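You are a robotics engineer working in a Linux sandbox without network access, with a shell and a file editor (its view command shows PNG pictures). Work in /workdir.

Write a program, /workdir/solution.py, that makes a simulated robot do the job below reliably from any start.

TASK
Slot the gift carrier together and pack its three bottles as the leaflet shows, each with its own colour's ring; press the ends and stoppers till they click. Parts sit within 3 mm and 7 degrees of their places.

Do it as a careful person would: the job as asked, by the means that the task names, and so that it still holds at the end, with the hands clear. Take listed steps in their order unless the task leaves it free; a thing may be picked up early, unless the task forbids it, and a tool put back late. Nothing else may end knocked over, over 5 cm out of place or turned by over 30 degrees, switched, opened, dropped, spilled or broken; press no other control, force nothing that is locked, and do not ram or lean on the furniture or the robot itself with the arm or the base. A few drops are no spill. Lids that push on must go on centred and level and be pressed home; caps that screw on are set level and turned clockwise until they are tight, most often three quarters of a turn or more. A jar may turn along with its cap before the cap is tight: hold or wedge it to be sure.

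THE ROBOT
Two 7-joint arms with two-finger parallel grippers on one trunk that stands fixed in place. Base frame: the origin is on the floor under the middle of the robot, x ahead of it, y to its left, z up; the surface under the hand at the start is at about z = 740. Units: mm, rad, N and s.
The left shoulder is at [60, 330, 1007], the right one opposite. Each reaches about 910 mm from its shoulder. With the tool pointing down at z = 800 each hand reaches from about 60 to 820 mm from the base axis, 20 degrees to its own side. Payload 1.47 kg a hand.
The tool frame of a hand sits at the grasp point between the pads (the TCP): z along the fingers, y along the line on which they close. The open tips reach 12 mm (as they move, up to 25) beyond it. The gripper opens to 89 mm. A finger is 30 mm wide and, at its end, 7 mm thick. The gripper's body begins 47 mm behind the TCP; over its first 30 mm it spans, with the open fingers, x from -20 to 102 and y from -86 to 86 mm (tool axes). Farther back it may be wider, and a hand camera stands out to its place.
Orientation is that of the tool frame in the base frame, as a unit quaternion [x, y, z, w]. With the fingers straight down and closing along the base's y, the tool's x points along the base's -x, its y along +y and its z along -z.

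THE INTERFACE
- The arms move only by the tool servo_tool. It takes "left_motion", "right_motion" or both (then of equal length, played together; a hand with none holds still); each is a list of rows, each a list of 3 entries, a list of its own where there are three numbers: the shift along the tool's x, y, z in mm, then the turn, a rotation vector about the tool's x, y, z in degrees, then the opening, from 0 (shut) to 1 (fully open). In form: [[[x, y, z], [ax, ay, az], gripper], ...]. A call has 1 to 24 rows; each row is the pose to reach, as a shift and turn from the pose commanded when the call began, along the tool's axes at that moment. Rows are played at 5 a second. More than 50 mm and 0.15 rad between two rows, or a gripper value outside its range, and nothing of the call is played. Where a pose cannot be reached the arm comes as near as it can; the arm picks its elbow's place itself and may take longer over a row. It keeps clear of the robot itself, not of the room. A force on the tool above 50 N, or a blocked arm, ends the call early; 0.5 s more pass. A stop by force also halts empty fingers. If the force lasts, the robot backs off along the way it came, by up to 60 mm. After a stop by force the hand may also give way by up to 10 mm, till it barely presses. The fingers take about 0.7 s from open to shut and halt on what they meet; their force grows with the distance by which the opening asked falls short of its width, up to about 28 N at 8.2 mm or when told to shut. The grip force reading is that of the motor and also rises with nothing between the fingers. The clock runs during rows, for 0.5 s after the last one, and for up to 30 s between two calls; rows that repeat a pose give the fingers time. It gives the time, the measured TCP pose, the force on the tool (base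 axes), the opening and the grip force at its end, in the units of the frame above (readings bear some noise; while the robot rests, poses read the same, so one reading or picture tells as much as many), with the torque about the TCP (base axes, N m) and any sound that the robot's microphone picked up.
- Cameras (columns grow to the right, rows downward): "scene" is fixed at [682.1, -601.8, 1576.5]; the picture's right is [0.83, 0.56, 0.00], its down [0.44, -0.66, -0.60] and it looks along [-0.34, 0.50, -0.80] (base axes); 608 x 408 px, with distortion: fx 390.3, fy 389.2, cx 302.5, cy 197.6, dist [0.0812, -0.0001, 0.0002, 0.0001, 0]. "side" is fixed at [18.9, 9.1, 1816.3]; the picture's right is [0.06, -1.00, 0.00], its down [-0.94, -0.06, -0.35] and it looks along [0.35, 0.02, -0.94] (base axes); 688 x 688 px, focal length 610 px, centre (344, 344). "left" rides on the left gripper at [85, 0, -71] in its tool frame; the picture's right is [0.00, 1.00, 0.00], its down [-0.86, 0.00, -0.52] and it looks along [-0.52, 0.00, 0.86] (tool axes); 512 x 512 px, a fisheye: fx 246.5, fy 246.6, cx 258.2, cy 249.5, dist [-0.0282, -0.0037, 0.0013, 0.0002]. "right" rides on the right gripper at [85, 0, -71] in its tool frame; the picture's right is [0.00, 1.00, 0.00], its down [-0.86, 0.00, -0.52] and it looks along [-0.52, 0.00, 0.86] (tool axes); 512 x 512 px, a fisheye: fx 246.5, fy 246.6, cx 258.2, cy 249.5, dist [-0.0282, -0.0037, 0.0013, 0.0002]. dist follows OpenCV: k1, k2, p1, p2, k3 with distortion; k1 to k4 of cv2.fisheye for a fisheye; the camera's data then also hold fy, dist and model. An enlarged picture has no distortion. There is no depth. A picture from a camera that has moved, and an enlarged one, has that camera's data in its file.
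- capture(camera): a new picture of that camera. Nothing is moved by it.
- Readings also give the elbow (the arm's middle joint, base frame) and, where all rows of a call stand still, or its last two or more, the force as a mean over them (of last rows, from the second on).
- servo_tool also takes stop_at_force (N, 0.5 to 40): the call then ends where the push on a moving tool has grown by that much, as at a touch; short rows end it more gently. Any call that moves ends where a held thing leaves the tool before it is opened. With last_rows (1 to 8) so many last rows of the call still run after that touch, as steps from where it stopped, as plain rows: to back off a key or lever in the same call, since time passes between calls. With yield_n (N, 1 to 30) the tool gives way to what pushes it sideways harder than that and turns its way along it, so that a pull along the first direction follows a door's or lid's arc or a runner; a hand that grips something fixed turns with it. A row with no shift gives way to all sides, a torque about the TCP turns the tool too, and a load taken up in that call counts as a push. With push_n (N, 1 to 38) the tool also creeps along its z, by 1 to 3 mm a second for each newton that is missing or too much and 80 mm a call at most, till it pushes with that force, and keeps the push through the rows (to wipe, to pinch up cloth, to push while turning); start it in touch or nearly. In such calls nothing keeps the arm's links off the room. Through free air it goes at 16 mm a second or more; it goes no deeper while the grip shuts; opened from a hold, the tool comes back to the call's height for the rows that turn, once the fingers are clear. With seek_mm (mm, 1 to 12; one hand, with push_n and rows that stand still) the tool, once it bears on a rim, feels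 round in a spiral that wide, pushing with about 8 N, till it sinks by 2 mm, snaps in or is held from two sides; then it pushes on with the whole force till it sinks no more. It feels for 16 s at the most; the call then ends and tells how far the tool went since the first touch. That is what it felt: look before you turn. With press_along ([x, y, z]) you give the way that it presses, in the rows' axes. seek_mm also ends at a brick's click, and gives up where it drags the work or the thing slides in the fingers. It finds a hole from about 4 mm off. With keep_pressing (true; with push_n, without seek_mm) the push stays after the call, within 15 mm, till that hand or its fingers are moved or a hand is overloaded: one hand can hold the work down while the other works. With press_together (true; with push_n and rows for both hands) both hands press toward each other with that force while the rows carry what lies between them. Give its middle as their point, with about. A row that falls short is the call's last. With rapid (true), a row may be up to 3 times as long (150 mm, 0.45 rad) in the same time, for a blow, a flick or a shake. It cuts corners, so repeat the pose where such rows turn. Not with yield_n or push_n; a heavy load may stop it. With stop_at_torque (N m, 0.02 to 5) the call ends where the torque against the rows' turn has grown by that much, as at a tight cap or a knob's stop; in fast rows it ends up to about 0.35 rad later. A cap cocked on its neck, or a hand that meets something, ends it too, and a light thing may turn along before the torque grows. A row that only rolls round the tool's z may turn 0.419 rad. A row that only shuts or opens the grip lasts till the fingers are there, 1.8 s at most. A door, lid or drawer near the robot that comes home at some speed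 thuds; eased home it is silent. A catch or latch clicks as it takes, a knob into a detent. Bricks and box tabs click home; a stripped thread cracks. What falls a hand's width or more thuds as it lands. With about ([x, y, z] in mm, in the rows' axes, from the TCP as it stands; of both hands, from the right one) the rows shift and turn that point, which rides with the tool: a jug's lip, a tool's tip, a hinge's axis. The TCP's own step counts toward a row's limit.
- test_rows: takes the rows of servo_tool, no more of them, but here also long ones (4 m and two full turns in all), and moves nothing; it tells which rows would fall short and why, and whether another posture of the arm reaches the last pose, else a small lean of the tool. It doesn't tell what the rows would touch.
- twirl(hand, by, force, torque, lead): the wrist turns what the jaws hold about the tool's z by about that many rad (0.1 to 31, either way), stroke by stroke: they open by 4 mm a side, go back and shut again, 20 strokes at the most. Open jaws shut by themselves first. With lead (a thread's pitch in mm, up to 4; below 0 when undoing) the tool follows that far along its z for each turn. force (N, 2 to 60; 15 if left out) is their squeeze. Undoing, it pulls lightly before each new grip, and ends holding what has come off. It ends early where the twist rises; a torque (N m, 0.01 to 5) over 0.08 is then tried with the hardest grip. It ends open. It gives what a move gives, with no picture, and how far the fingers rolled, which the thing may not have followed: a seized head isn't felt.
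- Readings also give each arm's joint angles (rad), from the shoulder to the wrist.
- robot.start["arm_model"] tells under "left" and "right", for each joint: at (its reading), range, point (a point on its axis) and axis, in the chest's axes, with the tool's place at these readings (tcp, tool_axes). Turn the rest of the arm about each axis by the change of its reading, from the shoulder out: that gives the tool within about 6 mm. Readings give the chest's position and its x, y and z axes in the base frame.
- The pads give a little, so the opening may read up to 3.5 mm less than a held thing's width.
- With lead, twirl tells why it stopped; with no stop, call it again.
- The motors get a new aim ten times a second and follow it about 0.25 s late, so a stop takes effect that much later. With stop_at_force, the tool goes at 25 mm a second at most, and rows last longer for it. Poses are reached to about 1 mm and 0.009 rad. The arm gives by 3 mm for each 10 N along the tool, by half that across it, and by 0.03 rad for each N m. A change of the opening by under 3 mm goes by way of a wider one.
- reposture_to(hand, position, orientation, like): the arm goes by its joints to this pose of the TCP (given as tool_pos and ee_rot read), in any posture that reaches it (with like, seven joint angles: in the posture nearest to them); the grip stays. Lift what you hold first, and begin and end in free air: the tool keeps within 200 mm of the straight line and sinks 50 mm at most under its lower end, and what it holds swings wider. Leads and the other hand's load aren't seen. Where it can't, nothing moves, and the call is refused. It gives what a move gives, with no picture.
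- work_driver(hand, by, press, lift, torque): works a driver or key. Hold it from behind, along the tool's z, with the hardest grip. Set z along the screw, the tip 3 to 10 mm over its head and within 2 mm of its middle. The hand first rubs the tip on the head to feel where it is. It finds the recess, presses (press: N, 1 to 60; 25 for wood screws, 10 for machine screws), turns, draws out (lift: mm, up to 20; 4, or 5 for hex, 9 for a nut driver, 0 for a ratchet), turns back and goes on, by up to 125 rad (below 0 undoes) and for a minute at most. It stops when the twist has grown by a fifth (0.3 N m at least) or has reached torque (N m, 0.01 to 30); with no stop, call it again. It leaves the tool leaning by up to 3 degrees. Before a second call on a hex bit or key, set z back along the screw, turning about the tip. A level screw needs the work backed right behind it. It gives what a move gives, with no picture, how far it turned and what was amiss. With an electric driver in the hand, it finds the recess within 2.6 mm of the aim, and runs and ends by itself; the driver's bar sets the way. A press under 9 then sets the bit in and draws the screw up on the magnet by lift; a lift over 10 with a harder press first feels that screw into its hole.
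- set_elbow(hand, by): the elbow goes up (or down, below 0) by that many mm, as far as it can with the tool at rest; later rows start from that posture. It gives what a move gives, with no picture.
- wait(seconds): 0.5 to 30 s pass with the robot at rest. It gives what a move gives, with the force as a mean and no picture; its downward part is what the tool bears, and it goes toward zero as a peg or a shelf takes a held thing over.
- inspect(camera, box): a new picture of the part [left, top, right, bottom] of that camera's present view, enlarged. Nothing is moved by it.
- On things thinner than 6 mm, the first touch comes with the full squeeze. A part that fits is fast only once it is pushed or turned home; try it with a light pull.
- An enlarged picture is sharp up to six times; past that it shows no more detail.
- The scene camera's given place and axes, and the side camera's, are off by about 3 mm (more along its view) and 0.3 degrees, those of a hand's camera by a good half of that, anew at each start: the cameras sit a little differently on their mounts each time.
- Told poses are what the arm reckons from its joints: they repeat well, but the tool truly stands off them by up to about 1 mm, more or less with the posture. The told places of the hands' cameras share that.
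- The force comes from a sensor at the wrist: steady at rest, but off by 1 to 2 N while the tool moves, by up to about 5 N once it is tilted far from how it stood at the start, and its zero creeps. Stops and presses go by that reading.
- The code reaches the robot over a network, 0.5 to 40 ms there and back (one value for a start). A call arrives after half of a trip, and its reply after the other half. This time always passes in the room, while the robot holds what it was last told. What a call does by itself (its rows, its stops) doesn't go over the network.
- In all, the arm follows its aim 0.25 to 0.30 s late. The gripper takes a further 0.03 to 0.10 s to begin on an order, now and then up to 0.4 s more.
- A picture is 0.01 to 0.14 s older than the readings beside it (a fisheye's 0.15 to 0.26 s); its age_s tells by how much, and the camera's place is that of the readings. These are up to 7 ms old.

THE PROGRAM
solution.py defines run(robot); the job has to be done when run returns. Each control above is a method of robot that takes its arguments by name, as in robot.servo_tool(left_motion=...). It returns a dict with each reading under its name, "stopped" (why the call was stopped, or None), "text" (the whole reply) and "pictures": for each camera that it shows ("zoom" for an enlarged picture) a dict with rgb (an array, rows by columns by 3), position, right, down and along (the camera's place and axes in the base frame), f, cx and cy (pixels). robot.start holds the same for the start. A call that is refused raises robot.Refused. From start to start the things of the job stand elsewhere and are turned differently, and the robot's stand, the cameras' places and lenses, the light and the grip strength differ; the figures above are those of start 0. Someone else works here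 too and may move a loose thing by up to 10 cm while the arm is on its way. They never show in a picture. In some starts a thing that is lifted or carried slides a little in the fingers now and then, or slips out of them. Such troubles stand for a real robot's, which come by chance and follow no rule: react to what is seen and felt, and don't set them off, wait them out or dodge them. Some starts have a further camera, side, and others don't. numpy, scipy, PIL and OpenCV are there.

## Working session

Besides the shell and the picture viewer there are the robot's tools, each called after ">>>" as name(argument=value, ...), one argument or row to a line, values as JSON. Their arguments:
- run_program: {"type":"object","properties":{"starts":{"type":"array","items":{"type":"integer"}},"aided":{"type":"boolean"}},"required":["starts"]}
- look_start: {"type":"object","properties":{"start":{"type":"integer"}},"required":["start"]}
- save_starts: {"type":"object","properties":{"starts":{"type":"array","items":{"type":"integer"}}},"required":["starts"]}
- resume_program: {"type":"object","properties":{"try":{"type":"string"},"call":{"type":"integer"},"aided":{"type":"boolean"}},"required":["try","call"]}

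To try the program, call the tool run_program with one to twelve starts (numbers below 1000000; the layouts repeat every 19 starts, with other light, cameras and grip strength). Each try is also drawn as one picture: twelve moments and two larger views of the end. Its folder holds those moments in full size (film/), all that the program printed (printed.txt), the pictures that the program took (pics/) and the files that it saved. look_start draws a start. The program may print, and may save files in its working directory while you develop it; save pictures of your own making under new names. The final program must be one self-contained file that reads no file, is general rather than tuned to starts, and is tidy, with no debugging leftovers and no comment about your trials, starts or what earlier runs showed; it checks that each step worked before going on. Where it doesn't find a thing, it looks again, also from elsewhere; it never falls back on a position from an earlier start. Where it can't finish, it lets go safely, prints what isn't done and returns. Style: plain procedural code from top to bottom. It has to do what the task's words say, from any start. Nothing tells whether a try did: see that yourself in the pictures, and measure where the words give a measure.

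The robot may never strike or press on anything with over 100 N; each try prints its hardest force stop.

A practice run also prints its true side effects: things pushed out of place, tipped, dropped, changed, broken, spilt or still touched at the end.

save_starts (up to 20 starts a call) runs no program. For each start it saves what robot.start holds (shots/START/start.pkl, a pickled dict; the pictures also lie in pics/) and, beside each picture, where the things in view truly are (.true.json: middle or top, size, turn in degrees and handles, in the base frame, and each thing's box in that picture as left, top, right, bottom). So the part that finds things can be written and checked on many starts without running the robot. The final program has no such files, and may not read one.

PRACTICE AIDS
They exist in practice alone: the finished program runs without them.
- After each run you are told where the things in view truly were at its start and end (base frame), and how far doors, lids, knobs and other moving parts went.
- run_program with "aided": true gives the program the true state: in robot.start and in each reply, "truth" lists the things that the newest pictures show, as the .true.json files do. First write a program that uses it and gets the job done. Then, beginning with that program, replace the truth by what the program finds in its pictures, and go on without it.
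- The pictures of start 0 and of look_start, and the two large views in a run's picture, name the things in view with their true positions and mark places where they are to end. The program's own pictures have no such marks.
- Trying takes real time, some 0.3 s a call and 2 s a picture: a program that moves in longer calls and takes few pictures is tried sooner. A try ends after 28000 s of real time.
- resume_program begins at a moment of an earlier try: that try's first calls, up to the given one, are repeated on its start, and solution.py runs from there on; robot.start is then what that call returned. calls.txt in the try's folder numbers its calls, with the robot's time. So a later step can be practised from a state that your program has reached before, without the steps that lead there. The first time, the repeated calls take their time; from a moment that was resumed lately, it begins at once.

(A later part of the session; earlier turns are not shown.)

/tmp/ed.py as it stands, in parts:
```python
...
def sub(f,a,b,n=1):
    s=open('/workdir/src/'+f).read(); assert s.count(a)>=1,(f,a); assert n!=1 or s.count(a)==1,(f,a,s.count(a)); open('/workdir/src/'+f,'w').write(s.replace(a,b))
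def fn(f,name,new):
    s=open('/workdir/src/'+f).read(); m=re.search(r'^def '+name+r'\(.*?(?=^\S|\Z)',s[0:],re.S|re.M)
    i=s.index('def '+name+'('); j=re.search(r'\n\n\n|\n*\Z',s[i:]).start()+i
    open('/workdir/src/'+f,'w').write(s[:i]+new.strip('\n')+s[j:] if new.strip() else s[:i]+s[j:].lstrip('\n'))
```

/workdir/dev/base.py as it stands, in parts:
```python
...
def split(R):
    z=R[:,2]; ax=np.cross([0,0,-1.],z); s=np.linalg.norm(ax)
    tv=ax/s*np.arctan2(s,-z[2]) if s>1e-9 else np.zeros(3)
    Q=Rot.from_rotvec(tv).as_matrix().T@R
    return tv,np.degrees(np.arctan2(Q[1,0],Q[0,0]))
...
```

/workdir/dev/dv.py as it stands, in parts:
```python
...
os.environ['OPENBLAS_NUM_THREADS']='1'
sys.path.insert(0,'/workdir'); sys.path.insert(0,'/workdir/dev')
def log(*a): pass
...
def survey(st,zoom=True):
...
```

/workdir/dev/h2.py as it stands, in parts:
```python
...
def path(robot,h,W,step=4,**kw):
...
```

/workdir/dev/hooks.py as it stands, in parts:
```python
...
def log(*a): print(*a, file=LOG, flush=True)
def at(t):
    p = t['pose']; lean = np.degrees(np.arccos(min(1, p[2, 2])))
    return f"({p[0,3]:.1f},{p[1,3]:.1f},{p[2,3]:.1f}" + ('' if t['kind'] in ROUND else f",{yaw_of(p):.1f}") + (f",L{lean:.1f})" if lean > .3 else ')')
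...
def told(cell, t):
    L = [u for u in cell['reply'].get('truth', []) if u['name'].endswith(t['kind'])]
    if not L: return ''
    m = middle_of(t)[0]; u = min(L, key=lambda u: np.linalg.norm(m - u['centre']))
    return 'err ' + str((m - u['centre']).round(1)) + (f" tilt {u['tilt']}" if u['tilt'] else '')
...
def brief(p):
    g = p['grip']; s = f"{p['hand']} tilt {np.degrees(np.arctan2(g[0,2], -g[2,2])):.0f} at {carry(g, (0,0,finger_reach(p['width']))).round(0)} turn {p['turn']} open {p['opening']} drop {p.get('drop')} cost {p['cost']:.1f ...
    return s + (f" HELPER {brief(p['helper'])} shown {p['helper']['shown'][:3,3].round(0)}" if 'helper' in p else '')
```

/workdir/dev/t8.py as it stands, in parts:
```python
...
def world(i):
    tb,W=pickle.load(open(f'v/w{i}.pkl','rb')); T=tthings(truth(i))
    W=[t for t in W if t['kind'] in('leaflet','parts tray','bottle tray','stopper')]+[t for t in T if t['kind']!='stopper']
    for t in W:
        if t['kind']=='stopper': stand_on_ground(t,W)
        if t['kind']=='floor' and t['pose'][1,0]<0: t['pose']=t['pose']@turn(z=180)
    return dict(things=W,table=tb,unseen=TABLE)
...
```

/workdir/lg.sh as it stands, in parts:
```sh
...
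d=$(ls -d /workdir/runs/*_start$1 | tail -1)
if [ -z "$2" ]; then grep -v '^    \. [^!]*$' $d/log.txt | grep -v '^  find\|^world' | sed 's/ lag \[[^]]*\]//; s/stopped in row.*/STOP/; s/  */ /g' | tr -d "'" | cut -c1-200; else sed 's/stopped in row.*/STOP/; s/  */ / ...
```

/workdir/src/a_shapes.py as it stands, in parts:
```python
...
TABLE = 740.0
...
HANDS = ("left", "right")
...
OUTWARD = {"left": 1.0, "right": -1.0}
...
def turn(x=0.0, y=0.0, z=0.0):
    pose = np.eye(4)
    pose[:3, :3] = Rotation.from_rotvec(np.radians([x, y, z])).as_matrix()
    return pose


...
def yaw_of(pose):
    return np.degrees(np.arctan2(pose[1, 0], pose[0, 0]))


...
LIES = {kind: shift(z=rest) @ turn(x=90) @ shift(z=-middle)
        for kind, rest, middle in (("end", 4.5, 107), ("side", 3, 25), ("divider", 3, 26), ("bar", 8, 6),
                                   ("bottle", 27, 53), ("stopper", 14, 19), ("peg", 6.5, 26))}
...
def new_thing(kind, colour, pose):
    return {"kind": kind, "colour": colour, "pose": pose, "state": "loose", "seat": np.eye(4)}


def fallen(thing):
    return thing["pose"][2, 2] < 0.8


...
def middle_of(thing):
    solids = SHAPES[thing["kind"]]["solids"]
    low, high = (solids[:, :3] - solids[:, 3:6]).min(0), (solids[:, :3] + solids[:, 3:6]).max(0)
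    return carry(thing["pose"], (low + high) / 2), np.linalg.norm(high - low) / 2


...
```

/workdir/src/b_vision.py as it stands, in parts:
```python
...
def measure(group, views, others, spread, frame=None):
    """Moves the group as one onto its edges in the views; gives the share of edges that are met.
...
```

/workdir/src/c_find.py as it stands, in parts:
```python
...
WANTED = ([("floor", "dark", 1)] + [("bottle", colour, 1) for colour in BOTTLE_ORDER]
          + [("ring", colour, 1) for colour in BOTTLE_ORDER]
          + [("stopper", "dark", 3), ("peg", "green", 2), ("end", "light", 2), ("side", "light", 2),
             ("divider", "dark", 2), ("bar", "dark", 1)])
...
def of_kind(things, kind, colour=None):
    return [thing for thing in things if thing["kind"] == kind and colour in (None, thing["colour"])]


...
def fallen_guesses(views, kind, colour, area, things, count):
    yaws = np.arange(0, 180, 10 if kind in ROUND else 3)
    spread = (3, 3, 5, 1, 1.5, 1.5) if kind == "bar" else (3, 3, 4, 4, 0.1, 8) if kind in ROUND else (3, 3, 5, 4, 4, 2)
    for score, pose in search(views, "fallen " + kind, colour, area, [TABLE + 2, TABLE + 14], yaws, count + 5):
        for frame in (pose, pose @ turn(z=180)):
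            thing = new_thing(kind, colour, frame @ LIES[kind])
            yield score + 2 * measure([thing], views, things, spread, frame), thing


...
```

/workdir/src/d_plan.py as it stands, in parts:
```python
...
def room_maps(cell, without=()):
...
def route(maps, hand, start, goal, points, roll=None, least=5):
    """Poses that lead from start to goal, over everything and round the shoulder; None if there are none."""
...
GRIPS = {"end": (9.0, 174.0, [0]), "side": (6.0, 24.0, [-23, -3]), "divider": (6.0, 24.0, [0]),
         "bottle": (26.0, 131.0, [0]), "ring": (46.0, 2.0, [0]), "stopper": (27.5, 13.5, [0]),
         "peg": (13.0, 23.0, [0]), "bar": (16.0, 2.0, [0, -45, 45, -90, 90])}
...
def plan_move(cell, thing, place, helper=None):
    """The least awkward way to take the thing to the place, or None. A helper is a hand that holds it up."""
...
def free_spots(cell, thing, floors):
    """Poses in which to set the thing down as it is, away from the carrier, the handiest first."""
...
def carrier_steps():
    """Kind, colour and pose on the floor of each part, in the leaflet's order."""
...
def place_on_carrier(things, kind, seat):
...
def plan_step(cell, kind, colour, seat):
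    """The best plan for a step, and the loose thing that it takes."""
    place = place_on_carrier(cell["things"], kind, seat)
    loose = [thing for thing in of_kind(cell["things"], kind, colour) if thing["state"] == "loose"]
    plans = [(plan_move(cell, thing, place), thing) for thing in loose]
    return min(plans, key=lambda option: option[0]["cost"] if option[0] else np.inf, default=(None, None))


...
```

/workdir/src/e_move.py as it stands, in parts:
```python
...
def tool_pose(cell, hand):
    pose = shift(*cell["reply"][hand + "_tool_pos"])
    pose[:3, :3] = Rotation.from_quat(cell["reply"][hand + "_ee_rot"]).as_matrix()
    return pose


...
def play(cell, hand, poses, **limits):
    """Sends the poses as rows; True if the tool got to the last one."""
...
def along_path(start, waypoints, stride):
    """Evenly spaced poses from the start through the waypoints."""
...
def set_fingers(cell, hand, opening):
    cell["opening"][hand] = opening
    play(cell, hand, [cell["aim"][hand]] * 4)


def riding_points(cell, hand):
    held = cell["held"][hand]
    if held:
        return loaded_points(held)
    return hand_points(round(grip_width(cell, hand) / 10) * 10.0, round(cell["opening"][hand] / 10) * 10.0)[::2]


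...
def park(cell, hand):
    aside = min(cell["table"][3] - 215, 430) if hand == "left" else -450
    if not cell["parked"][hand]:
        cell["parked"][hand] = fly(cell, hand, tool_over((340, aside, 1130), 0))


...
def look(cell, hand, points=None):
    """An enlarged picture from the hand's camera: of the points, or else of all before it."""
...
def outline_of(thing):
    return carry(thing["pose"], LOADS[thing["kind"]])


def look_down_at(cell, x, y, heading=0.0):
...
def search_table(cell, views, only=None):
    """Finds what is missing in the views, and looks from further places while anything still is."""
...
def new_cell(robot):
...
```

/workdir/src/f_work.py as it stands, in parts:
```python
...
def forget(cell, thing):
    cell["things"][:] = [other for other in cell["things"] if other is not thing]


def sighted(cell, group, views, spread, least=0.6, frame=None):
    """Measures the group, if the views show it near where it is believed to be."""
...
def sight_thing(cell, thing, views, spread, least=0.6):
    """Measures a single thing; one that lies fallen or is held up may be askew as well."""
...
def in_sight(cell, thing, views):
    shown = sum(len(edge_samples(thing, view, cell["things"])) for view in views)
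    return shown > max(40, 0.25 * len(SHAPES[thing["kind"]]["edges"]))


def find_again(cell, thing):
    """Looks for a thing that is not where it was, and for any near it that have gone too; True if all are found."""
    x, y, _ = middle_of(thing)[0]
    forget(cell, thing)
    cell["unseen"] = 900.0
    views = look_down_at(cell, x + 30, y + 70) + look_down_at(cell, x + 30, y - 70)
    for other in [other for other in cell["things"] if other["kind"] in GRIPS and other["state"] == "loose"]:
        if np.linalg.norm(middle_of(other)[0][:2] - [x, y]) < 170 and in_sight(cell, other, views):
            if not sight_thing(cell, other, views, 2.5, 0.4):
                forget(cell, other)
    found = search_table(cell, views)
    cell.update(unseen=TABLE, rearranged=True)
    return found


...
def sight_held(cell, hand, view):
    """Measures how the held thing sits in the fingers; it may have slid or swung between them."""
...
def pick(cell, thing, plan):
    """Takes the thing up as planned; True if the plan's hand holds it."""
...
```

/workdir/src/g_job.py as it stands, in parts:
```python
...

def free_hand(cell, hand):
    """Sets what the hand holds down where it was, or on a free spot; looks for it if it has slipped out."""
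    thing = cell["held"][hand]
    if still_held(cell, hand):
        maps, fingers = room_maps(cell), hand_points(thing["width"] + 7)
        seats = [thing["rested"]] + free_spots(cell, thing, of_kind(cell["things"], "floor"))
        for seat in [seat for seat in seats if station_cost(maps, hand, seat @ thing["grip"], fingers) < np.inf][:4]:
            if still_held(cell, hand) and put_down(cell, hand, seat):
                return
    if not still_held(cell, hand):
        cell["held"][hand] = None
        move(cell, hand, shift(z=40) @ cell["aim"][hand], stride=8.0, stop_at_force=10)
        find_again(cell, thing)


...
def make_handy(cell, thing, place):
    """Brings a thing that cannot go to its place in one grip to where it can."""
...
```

```bash
cd /workdir && cat > /tmp/e4.py <<'E'
import sys; sys.path.insert(0,'/workdir/dev')
from ed import *
sub('c_find.py','yield score + 2 * measure([thing], views, things, spread, frame), thing','yield score + 2 * measure([thing], views, things, spread, frame) - 0.35, thing')
fn('f_work.py','find_again','''
def find_again(cell, thing, guesses=()):
    """Looks for a thing that is not where it was, and for any near it that have gone too; True if all are found."""
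    x, y, _ = middle_of(thing)[0]
    forget(cell, thing)
    cell["unseen"] = 900.0
    views = look_down_at(cell, x + 30, y + 70) + look_down_at(cell, x + 30, y - 70)
    for other in [other for other in cell["things"] if other["kind"] in GRIPS and other["state"] == "loose"]:
        if np.linalg.norm(middle_of(other)[0][:2] - [x, y]) < 170 and in_sight(cell, other, views):
            if not sight_thing(cell, other, views, 2.5, 0.4):
                forget(cell, other)
    for guess in (new_thing(thing["kind"], thing["colour"], pose) for pose in guesses):
        if in_sight(cell, guess, views) and sighted(cell, [guess], views, (1.5, 1.5, 2.5, 0.3, 0.3, 0.6), 0.7):
            cell["things"].append(guess)
            break
    found = search_table(cell, views)
    cell.update(unseen=TABLE, rearranged=True)
    return found
''')
sub('g_job.py','def free_hand(cell, hand):','def free_hand(cell, hand, guesses=()):')
sub('g_job.py','''stop_at_force=10)
        find_again(cell, thing)''','''stop_at_force=10)
        find_again(cell, thing, [thing["rested"], *guesses])''')
E
python3 /tmp/e4.py; cat > dev/x2.py <<'E'
# drop test
def devdrop(cell, hand, goal, part):
    maps = room_maps(cell); roll = OUTWARD[hand] * np.degrees(cell["reply"][hand + "_joint angles"][6])
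    poses = route(maps, hand, cell["aim"][hand], goal, riding_points(cell, hand), roll)
    if poses:
        P = along_path(cell["aim"][hand], poses[:1], 35.0) + along_path(poses[0], poses[1:], 40.0)
        P = P[:max(2, int(part * len(P)))]
        play(cell, hand, P[:-1]); cell["opening"][hand] = cell["held"][hand]["width"] + 12; play(cell, hand, P[-1:] * 3)
    else: set_fingers(cell, hand, 60)
    set_fingers(cell, hand, 0.0)
    log('DROPPED', cell["held"][hand]["kind"], tool_pose(cell, hand)[:3, 3].round(0))
_find_kind = find_kind
def find_kind(views, kind, colour, area, things, count):
    r = _find_kind(views, kind, colour, area, things, count)
    if CELL and 'go' in CELL[0]:
        c = CELL[0]; T = [u for u in c['reply'].get('truth', []) if u['name'].endswith(kind) and (kind != 'bottle' or colour in u['name'])]
        log('FOUND', kind, [at(t) + told(c, t) for t in r], 'truth', [(np.round(u['centre']).tolist(), u['yaw'], u['tilt']) for u in T])
        FINDS.append(dict(views=[v['n'] for v in views], kind=kind, colour=colour, area=area, things=[dict(t) for t in things], count=count, truth=T, mount=dict(c['mount'])))
        pickle.dump(FINDS, open('finds.pkl', 'wb'))
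    return r
CELL = []; FINDS = []
def run(robot):
    cell = new_cell(robot); CELL.append(cell); survey(cell); cell['go'] = 1
    rng = np.random.default_rng(int(abs(robot.start['left_tool_pos'][0]) * 10))
    floor = of_kind(cell["things"], "floor")[0]; floor["pose"] = floor["pose"] @ turn(z=180 * (floor["pose"][1, 0] < 0))
    for step in KINDS:
        kind, colour, seat = carrier_steps()[step]
        try:
            plan, thing = plan_step(cell, kind, colour, seat)
            log('TEST', kind, plan and brief(plan), round(time.time() - T0))
            if not plan or not pick(cell, thing, plan):
                for h in HANDS:
                    if cell['held'][h]: free_hand(cell, h)
                continue
            old = [t for t in cell['things']]
            devdrop(cell, plan['hand'], plan['gate'] @ plan['grip'], rng.uniform(0.15, 0.8))
            cell['held'][plan['hand']] = None; x, y, _ = middle_of(thing)[0]
            keep = list(WANTED); ok = find_again(cell, thing, [thing['rested']])
            if not ok:
                WANTED[:] = [(k, c, min(n, len(of_kind(cell['things'], k, c)))) for k, c, n in WANTED]; log('LOST'); continue
            new = [t for t in of_kind(cell['things'], kind, colour) if not any(t is o for o in old)]
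            if not new or not fallen(new[0]): log('UPRIGHT'); continue
            thing = new[0]; place = place_on_carrier(cell['things'], kind, seat); t0 = time.time()
            plan = plan_move(cell, thing, place); log('PLAN', plan and brief(plan), round(time.time() - t0))
            if not plan:
                log('RELAY', make_handy(cell, thing, place), round(time.time() - t0))
                if any(thing is t for t in cell['things']) and not any(cell['held'].values()): plan = plan_move(cell, thing, place); log('PLAN', plan and brief(plan))
            if plan and pick(cell, thing, plan):
                h = plan['hand']; log('HANDED', kind); sight_held(cell, h, look(cell, h, outline_of(thing)))
            else: log('NOT HANDED', kind)
            for h in HANDS:
                if cell['held'][h]: free_hand(cell, h)
            if any(cell['held'].values()): log('STUCK'); break
        except Exception as e:
            import traceback; log('EXC', traceback.format_exc()); break
    for hand in HANDS: park(cell, hand)
    log('END', time.time() - T0)
KINDS = [4, 2, 0, 16, 12, 6]
E
./mk.sh dev/x2.py; cat > dev/t13.py <<'E'
import sys; sys.path.insert(0,'/workdir/dev')
from t8 import *
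import dv
exec(open('dev/hooks.py').read().split('def devheld')[1].split('\n',3)[3])
rng=np.random.default_rng(1)
for i in map(int,sys.argv[1:]):
  for step in (0,2,4,6,12,15,16):
    c=world(i); W=c['things']; S=carrier_steps(); k,col,seat=S[step]
    for kk,cc,ss in S[:step]:
        t=[t for t in of_kind(W,kk,cc) if t['state']=='loose'][0]; t['pose']=place_on_carrier(W,kk,ss)['pose']; t['state']='set'
    t=[t for t in of_kind(W,k,col) if t['state']=='loose'][0]; t['pose']=t['pose']@LIES[k]
    if k!='bar' and step<15: of_kind(W,'bar')[0]['state']='held'
    sp=free_spots(c,t,of_kind(W,'floor'))
    if not sp: print(i,k,'no spot'); continue
    t['pose']=sp[rng.integers(len(sp))]; t0=time.time()
    p=plan_move(c,t,place_on_carrier(W,k,seat)); print(i,k,middle_of(t)[0].round(),round(yaw_of(t['pose'])),p and brief(p),round(time.time()-t0),flush=True)
E
(python3 dev/t13.py 1 5 > /tmp/o1 2>&1 & python3 dev/t13.py 2 8 > /tmp/o2 2>&1; wait); cat /tmp/o1 /tmp/o2 | sed 's/  */ /g'
```

```text
2021 solution.py
1 end [ 713. -379. 744.] 150 left tilt 0 at [ 0. 0. 174.] turn 180 open 25.0 drop 0.0 cost 6.8 HELPER right tilt 0 at [ 0. -3. 97.] turn 0 open 60.0 drop None cost 2.6 shown [470. 0. 945.] 0
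1 side [ 713. -388. 743.] 50 left tilt 0 at [-23. 0. 24.] turn 180 open 22.0 drop 0.0 cost 9.5 HELPER right tilt 0 at [-60. -2. 25.] turn 0 open 66.0 drop None cost 4.0 shown [390. 0. 945.] 0
1 divider [ 701. -402. 743.] -96 left tilt 14 at [ 0. 0. 24.] turn 180 open 22.0 drop 0.0 cost 15.7 HELPER right tilt 0 at [-36. -2. 26.] turn 0 open 68.0 drop None cost 3.2 shown [470. 0. 945.] 0
1 bottle [ 689. -463. 767.] -102 left tilt 14 at [ 0. 0. 131.] turn 105 open 42.0 drop 0.0 cost 9.6 HELPER right tilt 0 at [ 0. -14. 53.] turn 0 open 70.0 drop None cost 2.6 shown [390. 0. 945.] 1
1 stopper [410. 27. 754.] -15 right tilt 14 at [ 7. 0. 17.] turn 75 open 43.5 drop 0.0 cost 13.5 HELPER left tilt 0 at [ 0. -8. -7.] turn 0 open 33.6 drop None cost 3.3 shown [390. 0. 945.] 1
1 bar [ 569. -366. 748.] 180 left tilt 0 at [-117. 0. 2.] turn 180 open 32.0 drop 0 cost 7.6 HELPER right tilt 0 at [ 0. -2. 6.] turn 0 open 28.0 drop None cost 2.0 shown [470. -70. 945.] 0
1 peg [ 508. -260. 752.] 147 left tilt 0 at [ 0. 0. 23.] turn 135 open 29.0 drop 11.5 cost 10.1 HELPER right tilt 0 at [ 0. -4. -1.] turn 0 open 22.0 drop None cost 4.5 shown [470. 0. 945.] 0
5 end [ 708. -449. 744.] 117 left tilt 0 at [ 0. 0. 174.] turn 180 open 25.0 drop 0.0 cost 9.6 HELPER right tilt 0 at [ 0. -3. 137.] turn 0 open 60.0 drop None cost 5.7 shown [390. 0. 945.] 0
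5 side [ 699. -489. 743.] -138 left tilt 0 at [-23. 0. 24.] turn 0 open 22.0 drop 0.0 cost 10.8 HELPER right tilt 0 at [60. -2. 25.] turn 0 open 66.0 drop None cost 3.5 shown [ 390. 0. 1023.] 0
5 divider [ 436. -473. 743.] 173 left tilt 14 at [ 0. 0. 24.] turn 180 open 22.0 drop 0.0 cost 15.8 HELPER right tilt 0 at [-36. -2. 26.] turn 0 open 68.0 drop None cost 2.7 shown [390. -70. 945.] 0
5 bottle [ 664. -495. 767.] -127 left tilt -14 at [ 0. 0. 131.] turn 210 open 42.0 drop 0.0 cost 10.4 HELPER right tilt 0 at [ 0. -14. 53.] turn 0 open 70.0 drop None cost 2.4 shown [390. 0. 945.] 1
5 stopper [ 498. -284. 760.] 120 left tilt 0 at [ 0. 0. 14.] turn 135 open 43.5 drop 0.0 cost 14.1 HELPER right tilt 0 at [ 0. -8. -7.] turn 0 open 25.6 drop None cost 8.5 shown [390. 0. 945.] 1
5 bar [ 481. -483. 748.] -17 None 0
5 peg [535. 300. 752.] -47 right tilt 0 at [ 0. 0. 23.] turn 45 open 29.0 drop 11.5 cost 9.3 HELPER left tilt 0 at [ 0. -4. -1.] turn 0 open 22.0 drop None cost 2.6 shown [ 470. 70. 1012.] 0
2 end [ 575. -551. 744.] 86 left tilt 0 at [ 0. 0. 174.] turn 180 open 25.0 drop 0.0 cost 6.3 HELPER right tilt 0 at [ 0. -3. 97.] turn 0 open 60.0 drop None cost 2.2 shown [470. 0. 945.] 0
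2 side [ 618. -557. 743.] -170 left tilt 0 at [-23. 0. 24.] turn 0 open 22.0 drop 0.0 cost 9.6 HELPER right tilt 0 at [60. -2. 25.] turn 0 open 66.0 drop None cost 3.2 shown [ 390. 0. 1023.] 0
2 divider [593. 495. 743.] 84 right tilt 14 at [ 0. 0. 24.] turn 180 open 22.0 drop 0.0 cost 16.2 HELPER left tilt 0 at [-36. -2. 26.] turn 0 open 68.0 drop None cost 3.0 shown [390. -70. 964.] 0
2 bottle [ 606. -538. 767.] -103 left tilt 14 at [ 0. 0. 131.] turn 105 open 42.0 drop 0.0 cost 9.7 HELPER right tilt 0 at [ 0. -14. 53.] turn 0 open 70.0 drop None cost 2.5 shown [390. 0. 945.] 0
2 stopper [394. 40. 754.] -14 right tilt 0 at [ 0. 0. 14.] turn 45 open 43.5 drop 0.0 cost 9.2 HELPER left tilt 0 at [ 0. -8. -7.] turn 0 open 33.6 drop None cost 2.6 shown [390. 0. 945.] 1
2 bar [684. -18. 748.] -104 left tilt 0 at [-117. 0. 2.] turn 180 open 32.0 drop 0 cost 8.9 HELPER right tilt 0 at [50. -2. 6.] turn 0 open 28.0 drop None cost 3.6 shown [ 390. 0. 1013.] 0
2 peg [ 588. -262. 752.] -118 left tilt 0 at [ 0. 0. 23.] turn 135 open 29.0 drop 11.5 cost 8.1 HELPER right tilt 0 at [ 0. -4. -1.] turn 0 open 22.0 drop None cost 2.5 shown [390. 0. 945.] 0
8 end [ 449. -509. 744.] 76 left tilt 0 at [ 0. 0. 174.] turn 180 open 25.0 drop 0.0 cost 7.7 HELPER right tilt 0 at [ 0. -3. 120.] turn 0 open 60.0 drop None cost 2.7 shown [470. 0. 945.] 0
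8 side [476. 540. 743.] 163 right tilt 0 at [-23. 0. 24.] turn 0 open 22.0 drop 0.0 cost 9.7 HELPER left tilt 0 at [60. -2. 25.] turn 0 open 66.0 drop None cost 3.7 shown [ 390. 0. 1025.] 0
8 divider [ 390. -469. 743.] -58 left tilt 14 at [ 0. 0. 24.] turn 180 open 22.0 drop 0.0 cost 16.4 HELPER right tilt 0 at [-36. -2. 26.] turn 0 open 68.0 drop None cost 3.7 shown [390. 0. 945.] 0
8 bottle [437. 526. 767.] 110 right tilt 14 at [ 0. 0. 131.] turn 45 open 42.0 drop 0.0 cost 8.9 HELPER left tilt 0 at [ 0. -14. 53.] turn 0 open 70.0 drop None cost 1.9 shown [ 390. 0. 1046.] 0
8 stopper [348. 137. 754.] 39 right tilt 0 at [ 0. 0. 14.] turn 45 open 43.5 drop 0.0 cost 10.7 HELPER left tilt 0 at [ 0. -8. -7.] turn 0 open 33.6 drop None cost 3.2 shown [390. 70. 945.] 1
8 bar [ 542. -448. 748.] -178 left tilt 0 at [-117. 0. 2.] turn 180 open 32.0 drop 0 cost 7.9 HELPER right tilt 0 at [ 0. -2. 6.] turn 0 open 28.0 drop None cost 1.9 shown [470. -70. 945.] 0
8 peg [ 597. -233. 752.] -107 None 0
```

>>> run_program(
  starts=[48,49,50],
  aided=true,
)

```text
start 48: the program ran to its end; ended at 329 s after 160 calls; force stops 0; side effects: none; picture: runs/027_start48/film.png
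truly, at the start (base frame, mm): carrier floor middle [413.0, 69.0, 748.0], turned -177.0 degrees; carrier side middle [317.0, 341.0, 771.0], turned -89.0 degrees; carrier divider middle [515.0, 350.0, 772.0], turned -89.0 degrees; handle peg middle [646.0, 466.0, 757.0], turned -58.0 degrees; carrier side middle [362.0, 342.0, 771.0], turned -89.0 degrees; carrier divider middle [516.0, 304.0, 772.0], turned -89.0 degrees; handle peg middle [253.0, 350.0, 757.0], turned 28.0 degrees; handle bar middle [267.0, 71.0, 746.0], turned -92.0 degrees; red gift bottle middle [539.0, -227.0, 821.0], turned 73.0 degrees; red neck ring middle [445.0, -237.0, 752.0], turned -96.0 degrees; yellow gift bottle middle [530.0, -315.0, 821.0], turned -90.0 degrees; yellow neck ring middle [359.0, -52.0, 746.0], turned 73.0 degrees; blue gift bottle middle [520.0, -36.0, 815.0], turned 102.0 degrees; blue neck ring middle [331.0, -269.0, 752.0], turned -12.0 degrees; carrier end middle [513.0, 446.0, 853.0], turned -89.0 degrees; carrier end middle [514.0, 398.0, 853.0], turned -89.0 degrees
truly, at the end (base frame, mm): carrier floor middle [413.0, 69.0, 748.0], turned -177.0 degrees; carrier side middle [317.0, 341.0, 771.0], turned -89.0 degrees; carrier divider middle [515.0, 350.0, 772.0], turned -89.0 degrees; handle peg middle [607.0, 247.0, 746.0], turned -51.0 degrees; carrier side middle [362.0, 342.0, 771.0], turned -89.0 degrees; carrier divider middle [517.0, 304.0, 772.0], turned -89.0 degrees; handle peg middle [253.0, 350.0, 757.0], turned 28.0 degrees; handle bar middle [267.0, 71.0, 746.0], turned -92.0 degrees; red gift bottle middle [570.0, -296.0, 799.0], turned 58.0 degrees; red neck ring middle [445.0, -237.0, 752.0], turned -96.0 degrees; yellow gift bottle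 middle [524.0, -319.0, 821.0], turned -92.0 degrees; yellow neck ring middle [359.0, -52.0, 746.0], turned 73.0 degrees; blue gift bottle middle [520.0, -36.0, 815.0], turned 102.0 degrees; blue neck ring middle [331.0, -269.0, 752.0], turned -12.0 degrees; carrier end middle [513.0, 446.0, 853.0], turned -89.0 degrees; carrier end middle [514.0, 398.0, 853.0], turned -89.0 degrees

start 49: the program ran to its end; ended at 412 s after 193 calls; force stops 0; side effects: none; picture: runs/027_start49/film.png
truly, at the start (base frame, mm): carrier floor middle [444.0, 64.0, 748.0], turned -90.0 degrees; carrier side middle [322.0, 348.0, 771.0], turned -92.0 degrees; carrier divider middle [520.0, 345.0, 772.0], turned -92.0 degrees; handle peg middle [707.0, 307.0, 757.0], turned 105.0 degrees; carrier side middle [367.0, 347.0, 771.0], turned -92.0 degrees; carrier divider middle [518.0, 299.0, 772.0], turned -92.0 degrees; handle peg middle [307.0, 60.0, 757.0], turned 31.0 degrees; handle bar middle [422.0, 344.0, 762.0], turned -92.0 degrees; red gift bottle middle [451.0, -152.0, 821.0], turned 58.0 degrees; red neck ring middle [433.0, -449.0, 746.0], turned 68.0 degrees; yellow gift bottle middle [530.0, -315.0, 821.0], turned -90.0 degrees; yellow neck ring middle [572.0, 109.0, 746.0], turned -116.0 degrees; blue gift bottle middle [319.0, -32.0, 815.0], turned -166.0 degrees; blue neck ring middle [341.0, -434.0, 746.0], turned 93.0 degrees; carrier end middle [523.0, 441.0, 853.0], turned -92.0 degrees; carrier end middle [522.0, 393.0, 853.0], turned -92.0 degrees
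truly, at the end (base frame, mm): carrier floor middle [444.0, 64.0, 748.0], turned -90.0 degrees; carrier side middle [322.0, 348.0, 771.0], turned -92.0 degrees; carrier divider middle [520.0, 345.0, 772.0], turned -92.0 degrees; handle peg middle [707.0, 307.0, 757.0], turned 105.0 degrees; carrier side middle [374.0, 338.0, 783.0], turned -99.0 degrees; carrier divider middle [517.0, 299.0, 772.0], turned -93.0 degrees; handle peg middle [386.0, 181.0, 746.0], turned 6.0 degrees; handle bar middle [422.0, 344.0, 762.0], turned -92.0 degrees; red gift bottle middle [465.0, -146.0, 773.0], turned -18.0 degrees; red neck ring middle [433.0, -449.0, 746.0], turned 68.0 degrees; yellow gift bottle middle [530.0, -315.0, 821.0], turned -90.0 degrees; yellow neck ring middle [572.0, 109.0, 746.0], turned -116.0 degrees; blue gift bottle middle [319.0, -32.0, 815.0], turned -166.0 degrees; blue neck ring middle [341.0, -434.0, 746.0], turned 93.0 degrees; carrier end middle [524.0, 443.0, 853.0], turned -92.0 degrees; carrier end middle [521.0, 399.0, 847.0], turned -94.0 degrees

start 50: the program ran to its end; ended at 392 s after 188 calls; force stops 0; side effects: none; picture: runs/027_start50/film.png
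truly, at the start (base frame, mm): carrier floor middle [410.0, -111.0, 748.0], turned 139.0 degrees; carrier side middle [375.0, 191.0, 771.0], turned -83.0 degrees; carrier divider middle [571.0, 220.0, 772.0], turned -83.0 degrees; handle peg middle [520.0, 135.0, 763.0], turned -52.0 degrees; carrier side middle [420.0, 197.0, 771.0], turned -83.0 degrees; carrier divider middle [577.0, 175.0, 772.0], turned -83.0 degrees; handle peg middle [490.0, 105.0, 763.0], turned -81.0 degrees; handle bar middle [423.0, -4.0, 746.0], turned 166.0 degrees; red gift bottle middle [580.0, -385.0, 821.0], turned -90.0 degrees; red neck ring middle [425.0, -587.0, 746.0], turned 118.0 degrees; yellow gift bottle middle [580.0, -465.0, 821.0], turned -90.0 degrees; yellow neck ring middle [757.0, -473.0, 746.0], turned -32.0 degrees; blue gift bottle middle [580.0, -305.0, 821.0], turned -90.0 degrees; blue neck ring middle [508.0, -367.0, 752.0], turned 90.0 degrees; carrier end middle [559.0, 315.0, 853.0], turned -83.0 degrees; carrier end middle [565.0, 268.0, 853.0], turned -83.0 degrees
truly, at the end (base frame, mm): carrier floor middle [410.0, -111.0, 748.0], turned 139.0 degrees; carrier side middle [375.0, 191.0, 771.0], turned -83.0 degrees; carrier divider middle [571.0, 220.0, 772.0], turned -83.0 degrees; handle peg middle [520.0, 135.0, 763.0], turned -52.0 degrees; carrier side middle [420.0, 198.0, 771.0], turned -83.0 degrees; carrier divider middle [576.0, 174.0, 772.0], turned -83.0 degrees; handle peg middle [461.0, 91.0, 752.0], turned 45.0 degrees; handle bar middle [423.0, -4.0, 746.0], turned 166.0 degrees; red gift bottle middle [549.0, -415.0, 821.0], turned -84.0 degrees; red neck ring middle [425.0, -587.0, 746.0], turned 118.0 degrees; yellow gift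 bottle middle [580.0, -465.0, 821.0], turned -90.0 degrees; yellow neck ring middle [757.0, -473.0, 746.0], turned -32.0 degrees; blue gift bottle middle [580.0, -305.0, 821.0], turned -90.0 degrees; blue neck ring middle [508.0, -367.0, 752.0], turned 90.0 degrees; carrier end middle [545.0, 248.0, 852.0], turned -90.0 degrees; carrier end middle [565.0, 270.0, 853.0], turned -83.0 degrees
```

```bash
cd /workdir && for s in 48 49 50; do echo == $s; grep -v '^    \. [^!]*$' runs/027_start$s/log.txt | awk '/^world/{p=1;next} p' | grep -v '^   see\|elbow' | sed 's/ lag \[[^]]*\]//; s/stopped in row.*/STOP/; s/  */ /g' | tr -d "'" | cut -c1-230 | awk '!/^FOUND.*\[\] truth/ || c++<2' | awk '!/^ find/ || d++<9'; done
```

```text
== 48
TEST divider left tilt 0 at [ 0. 0. 24.] turn 0 open 22.0 drop 0.0 cost 4.1 216
DROPPED divider [516. 303. 964.]
UPRIGHT
TEST side left tilt 0 at [-3. 0. 24.] turn 0 open 22.0 drop 0.0 cost 4.5 246
 . 200 l n3 [362.4 339.2 935.6] F [-0.1 0. -0.3] w 17.9 g 0.1 ! heard: thud
DROPPED side [362. 339. 936.]
UPRIGHT
TEST end left tilt 0 at [ 0. 0. 174.] turn 0 open 17.0 drop 0.0 cost 7.5 268
 . 223 l n3 [ 522. 372. 1113.2] F [-0.1 0.2 -0.4] w 20.4 g 0.1 ! heard: thud
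DROPPED end [ 522. 372. 1113.]
UPRIGHT
TEST peg left tilt 0 at [ 0. 0. 23.] turn 15 open 29.0 drop 9.0 cost 3.2 289
 . 246 l n3 [616. 233.8 962.6] F [-0.2 0.1 -0.5] w 25.5 g 0.1 ! heard: thud
DROPPED peg [616. 234. 963.]
 find green peg [3.04F, 2.62F, 2.14, 1.40] [(620.7,257.7,746.5,L90.0)]
FOUND peg [(620.7,257.7,746.5,L90.0)err [0.8 0.4 0.5] tilt 90] truth [([607.0, 247.0, 746.0], -51.0, 90), ([253.0, 350.0, 757.0], 28.0, 0)]
PLAN None 0
RELAY False 3
PLAN None
NOT HANDED peg
TEST stopper right tilt 0 at [ 0. 0. 14.] turn 345 open 43.5 drop 0.0 cost 4.4 311
 . 274 r n3 [ 495.1 -292.4 953.6] F [-0.5 0.1 0.2] w 39.5 g 0.1 ! heard: thud
DROPPED stopper [ 495. -292. 954.]
 find dark stopper [2.83, 2.61, 2.33, 2.26F] []
FOUND stopper [] truth []
 find dark stopper [2.92, 2.48, 2.36F, 2.35] [(396.6,-138.6,757.7,L80.1)]
FOUND stopper [(396.6,-138.6,757.7,L80.1)] truth []
PLAN None 0
RELAY False 3
PLAN None
NOT HANDED stopper
TEST bottle right tilt 0 at [ 0. 0. 131.] turn 15 open 42.0 drop 0.0 cost 4.4 351
 . 316 r n3 [ 539.1 -227.8 1041.9] F [-0.2 0.1 0.1] w 38.1 g 0.1 ! heard: thud
DROPPED bottle [ 539. -228. 1042.]
 find red bottle [2.39, 2.16F, 1.90F, 1.76] [(528.1,-229.0,781.9,L89.1)]
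FOUND bottle [(528.1,-229.0,781.9,L89.1)err [ -0.7 4.3 -15.9] tilt 66] truth [([570.0, -296.0, 799.0], 58.0, 66)]
PLAN None 0
RELAY False 3
PLAN None
NOT HANDED bottle
END 377.298312664032
== 49
TEST divider left tilt 0 at [ 0. 0. 24.] turn 0 open 22.0 drop 0.0 cost 4.1 197
DROPPED divider [516. 263. 964.]
UPRIGHT
TEST side left tilt 0 at [-3. 0. 24.] turn 0 open 22.0 drop 0.0 cost 4.5 227
 . 191 l n3 [377.3 325.1 963.9] F [ 0.2 -0.1 -0.4] w 17.9 g 0.2 ! heard: thud
DROPPED side [377. 325. 964.]
 find light side [3.58, 1.73, 1.71, 1.69] [(373.7,340.3,748.7,80.7)]
FOUND side [(373.7,340.3,748.7,80.7)err [-0.3 2.3 -9.3]] truth [([322.0, 348.0, 771.0], -92.0, 0), ([374.0, 338.0, 783.0], -99.0, 0)]
UPRIGHT
TEST end left tilt 0 at [ 0. 0. 174.] turn 0 open 17.0 drop 0.0 cost 7.4 251
 . 215 l n3 [ 513.7 320.7 1114.1] F [ 0.2 -0.3 -0.4] w 20.4 g 0.0 ! heard: thud
DROPPED end [ 514. 321. 1114.]
 find light end [1.36, 1.28F, 1.21, 1.17] []
FOUND end [] truth [([524.0, 443.0, 853.0], -92.0, 1), ([521.0, 399.0, 847.0], -94.0, 20)]
 find light end [1.62, 1.31, 1.13F, 1.12] []
FOUND end [] truth [([524.0, 443.0, 853.0], -92.0, 1), ([521.0, 399.0, 847.0], -94.0, 20)]
 find light end [2.05, 1.51, 1.38, 1.32] []
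 find light end [1.81, 1.39, 1.25, 1.22] []
LOST
TEST peg left tilt 0 at [ 0. 0. 23.] turn 315 open 29.0 drop 9.0 cost 3.3 349
 . 326 l n3 [389.5 116. 963.2] F [ 0. -0.4 -0.3] w 24.9 g 0.0 ! heard: thud
DROPPED peg [389. 116. 963.]
 find green peg [3.51, 2.43F, 2.42F, 1.78] [(389.6,146.2,747.4,L91.6)]
FOUND peg [(389.6,146.2,747.4,L91.6)err [ 2.5 -18.3 0.9] tilt 90] truth [([707.0, 307.0, 757.0], 105.0, 0), ([386.0, 181.0, 746.0], 6.0, 90)]
PLAN None 0
RELAY False 3
PLAN None
NOT HANDED peg
TEST stopper left tilt 0 at [ 0. 0. 14.] turn 0 open 43.5 drop 0.0 cost 3.9 378
 . 351 l n3 [501. 65.4 953.6] F [ 0.2 -0.4 -0.6] w 39.5 g 0.1 ! heard: thud
DROPPED stopper [501. 65. 954.]
 find dark stopper [3.56, 3.29, 1.92] [(511.7,50.8,738.9)]
FOUND stopper [(511.7,50.8,738.9)] truth []
UPRIGHT
TEST bottle right tilt 0 at [ 0. 0. 131.] turn 30 open 42.0 drop 0.0 cost 4.6 400
 . 377 r n3 [ 463.8 -10. 1070.1] F [0. 0.2 0.6] w 38.1 g 0.1 ! heard: thud
DROPPED bottle [ 464. -10. 1070.]
 find red bottle [2.46F, 1.98F, 1.97, 1.66] [(461.1,-72.4,778.9,L88.0)]
FOUND bottle [(461.1,-72.4,778.9,L88.0)err [ 0.1 -1.3 8.5] tilt 97] truth [([465.0, -146.0, 773.0], -18.0, 97)]
PLAN left tilt 0 at [ 0. 0. 131.] turn 135 open 42.0 drop 0.0 cost 6.1 HELPER right tilt 0 at [ 0. -14. 53.] turn 0 open 70.0 drop None cost 2.0 shown [470. 0. 947.] 0
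 find red bottle [2.66F, 2.08F, 2.01F, 1.96] [(461.1,-73.7,774.9,L85.9)]
FOUND bottle [(461.1,-73.7,774.9,L85.9)err [ 1. -2.3 7.3] tilt 97] truth [([465.0, -146.0, 773.0], -18.0, 97)]
NOT HANDED bottle
END 440.32043194770813
== 50
TEST divider left tilt 0 at [ 0. 0. 24.] turn 0 open 22.0 drop 0.0 cost 4.8 209
DROPPED divider [578. 173. 935.]
UPRIGHT
TEST side left tilt 0 at [-3. 0. 24.] turn 180 open 22.0 drop 0.0 cost 5.1 241
 . 198 l n3 [420.3 199.5 935.9] F [0.1 0.2 0. ] w 18.1 g 0.1 ! heard: thud
DROPPED side [420. 200. 936.]
UPRIGHT
TEST end left tilt 0 at [ 0. 0. 174.] turn 0 open 17.0 drop 0.0 cost 7.9 263
 . 222 l n3 [ 542.5 224.9 1177.2] F [-0.1 0.3 0. ] w 20.4 g 0.0 ! heard: thud
DROPPED end [ 542. 225. 1177.]
 find light end [2.09, 1.39, 1.20, 1.19] []
FOUND end [] truth [([545.0, 248.0, 852.0], -90.0, 8), ([565.0, 270.0, 853.0], -83.0, 1)]
 find light end [1.98, 1.39, 1.20, 1.10] []
FOUND end [] truth [([545.0, 248.0, 852.0], -90.0, 8), ([565.0, 270.0, 853.0], -83.0, 1)]
 find light end [2.30, 1.51, 1.45, 1.43] []
 find light end [2.35, 1.49, 1.47, 1.43] []
LOST
TEST peg right tilt 0 at [ 0. 0. 23.] turn 45 open 29.0 drop 9.0 cost 4.9 361
 . 329 r n3 [475. 92. 962.7] F [ 0.1 -0.6 -0.3] w 25.6 g 0.0 ! heard: thud
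DROPPED peg [475. 91. 963.]
 find green peg [3.58, 2.99F, 2.26F, 2.21] [(474.0,77.8,754.3,L93.3)]
FOUND peg [(474.0,77.8,754.3,L93.3)err [ 0.8 -2.1 1.4] tilt 89] truth [([520.0, 135.0, 763.0], -52.0, 0), ([461.0, 91.0, 752.0], 45.0, 89)]
PLAN None 0
RELAY False 3
PLAN None
NOT HANDED peg
TEST stopper right tilt 0 at [ 0. 0. 14.] turn 330 open 43.5 drop 0.0 cost 3.9 392
 . 361 r n3 [ 452.9 -487. 925.1] F [ 0.6 -0.6 -0.3] w 39.7 g 0.0 ! heard: thud
DROPPED stopper [ 453. -487. 925.]
 find dark stopper [3.61, 3.41, 2.09] [(451.7,-486.0,745.5)]
FOUND stopper [(451.7,-486.0,745.5)] truth []
UPRIGHT
TEST bottle right tilt 0 at [ 0. 0. 131.] turn 0 open 42.0 drop 0.0 cost 3.9 413
DROPPED bottle [ 560. -316. 1073.]
 find red bottle [2.60, 2.14, 0.48] [(549.0,-415.0,745.9)]
FOUND bottle [(549.0,-415.0,745.9)err [ 0. 0. -0.1]] truth [([549.0, -415.0, 821.0], -84.0, 0)]
UPRIGHT
END 434.44243478775024
```

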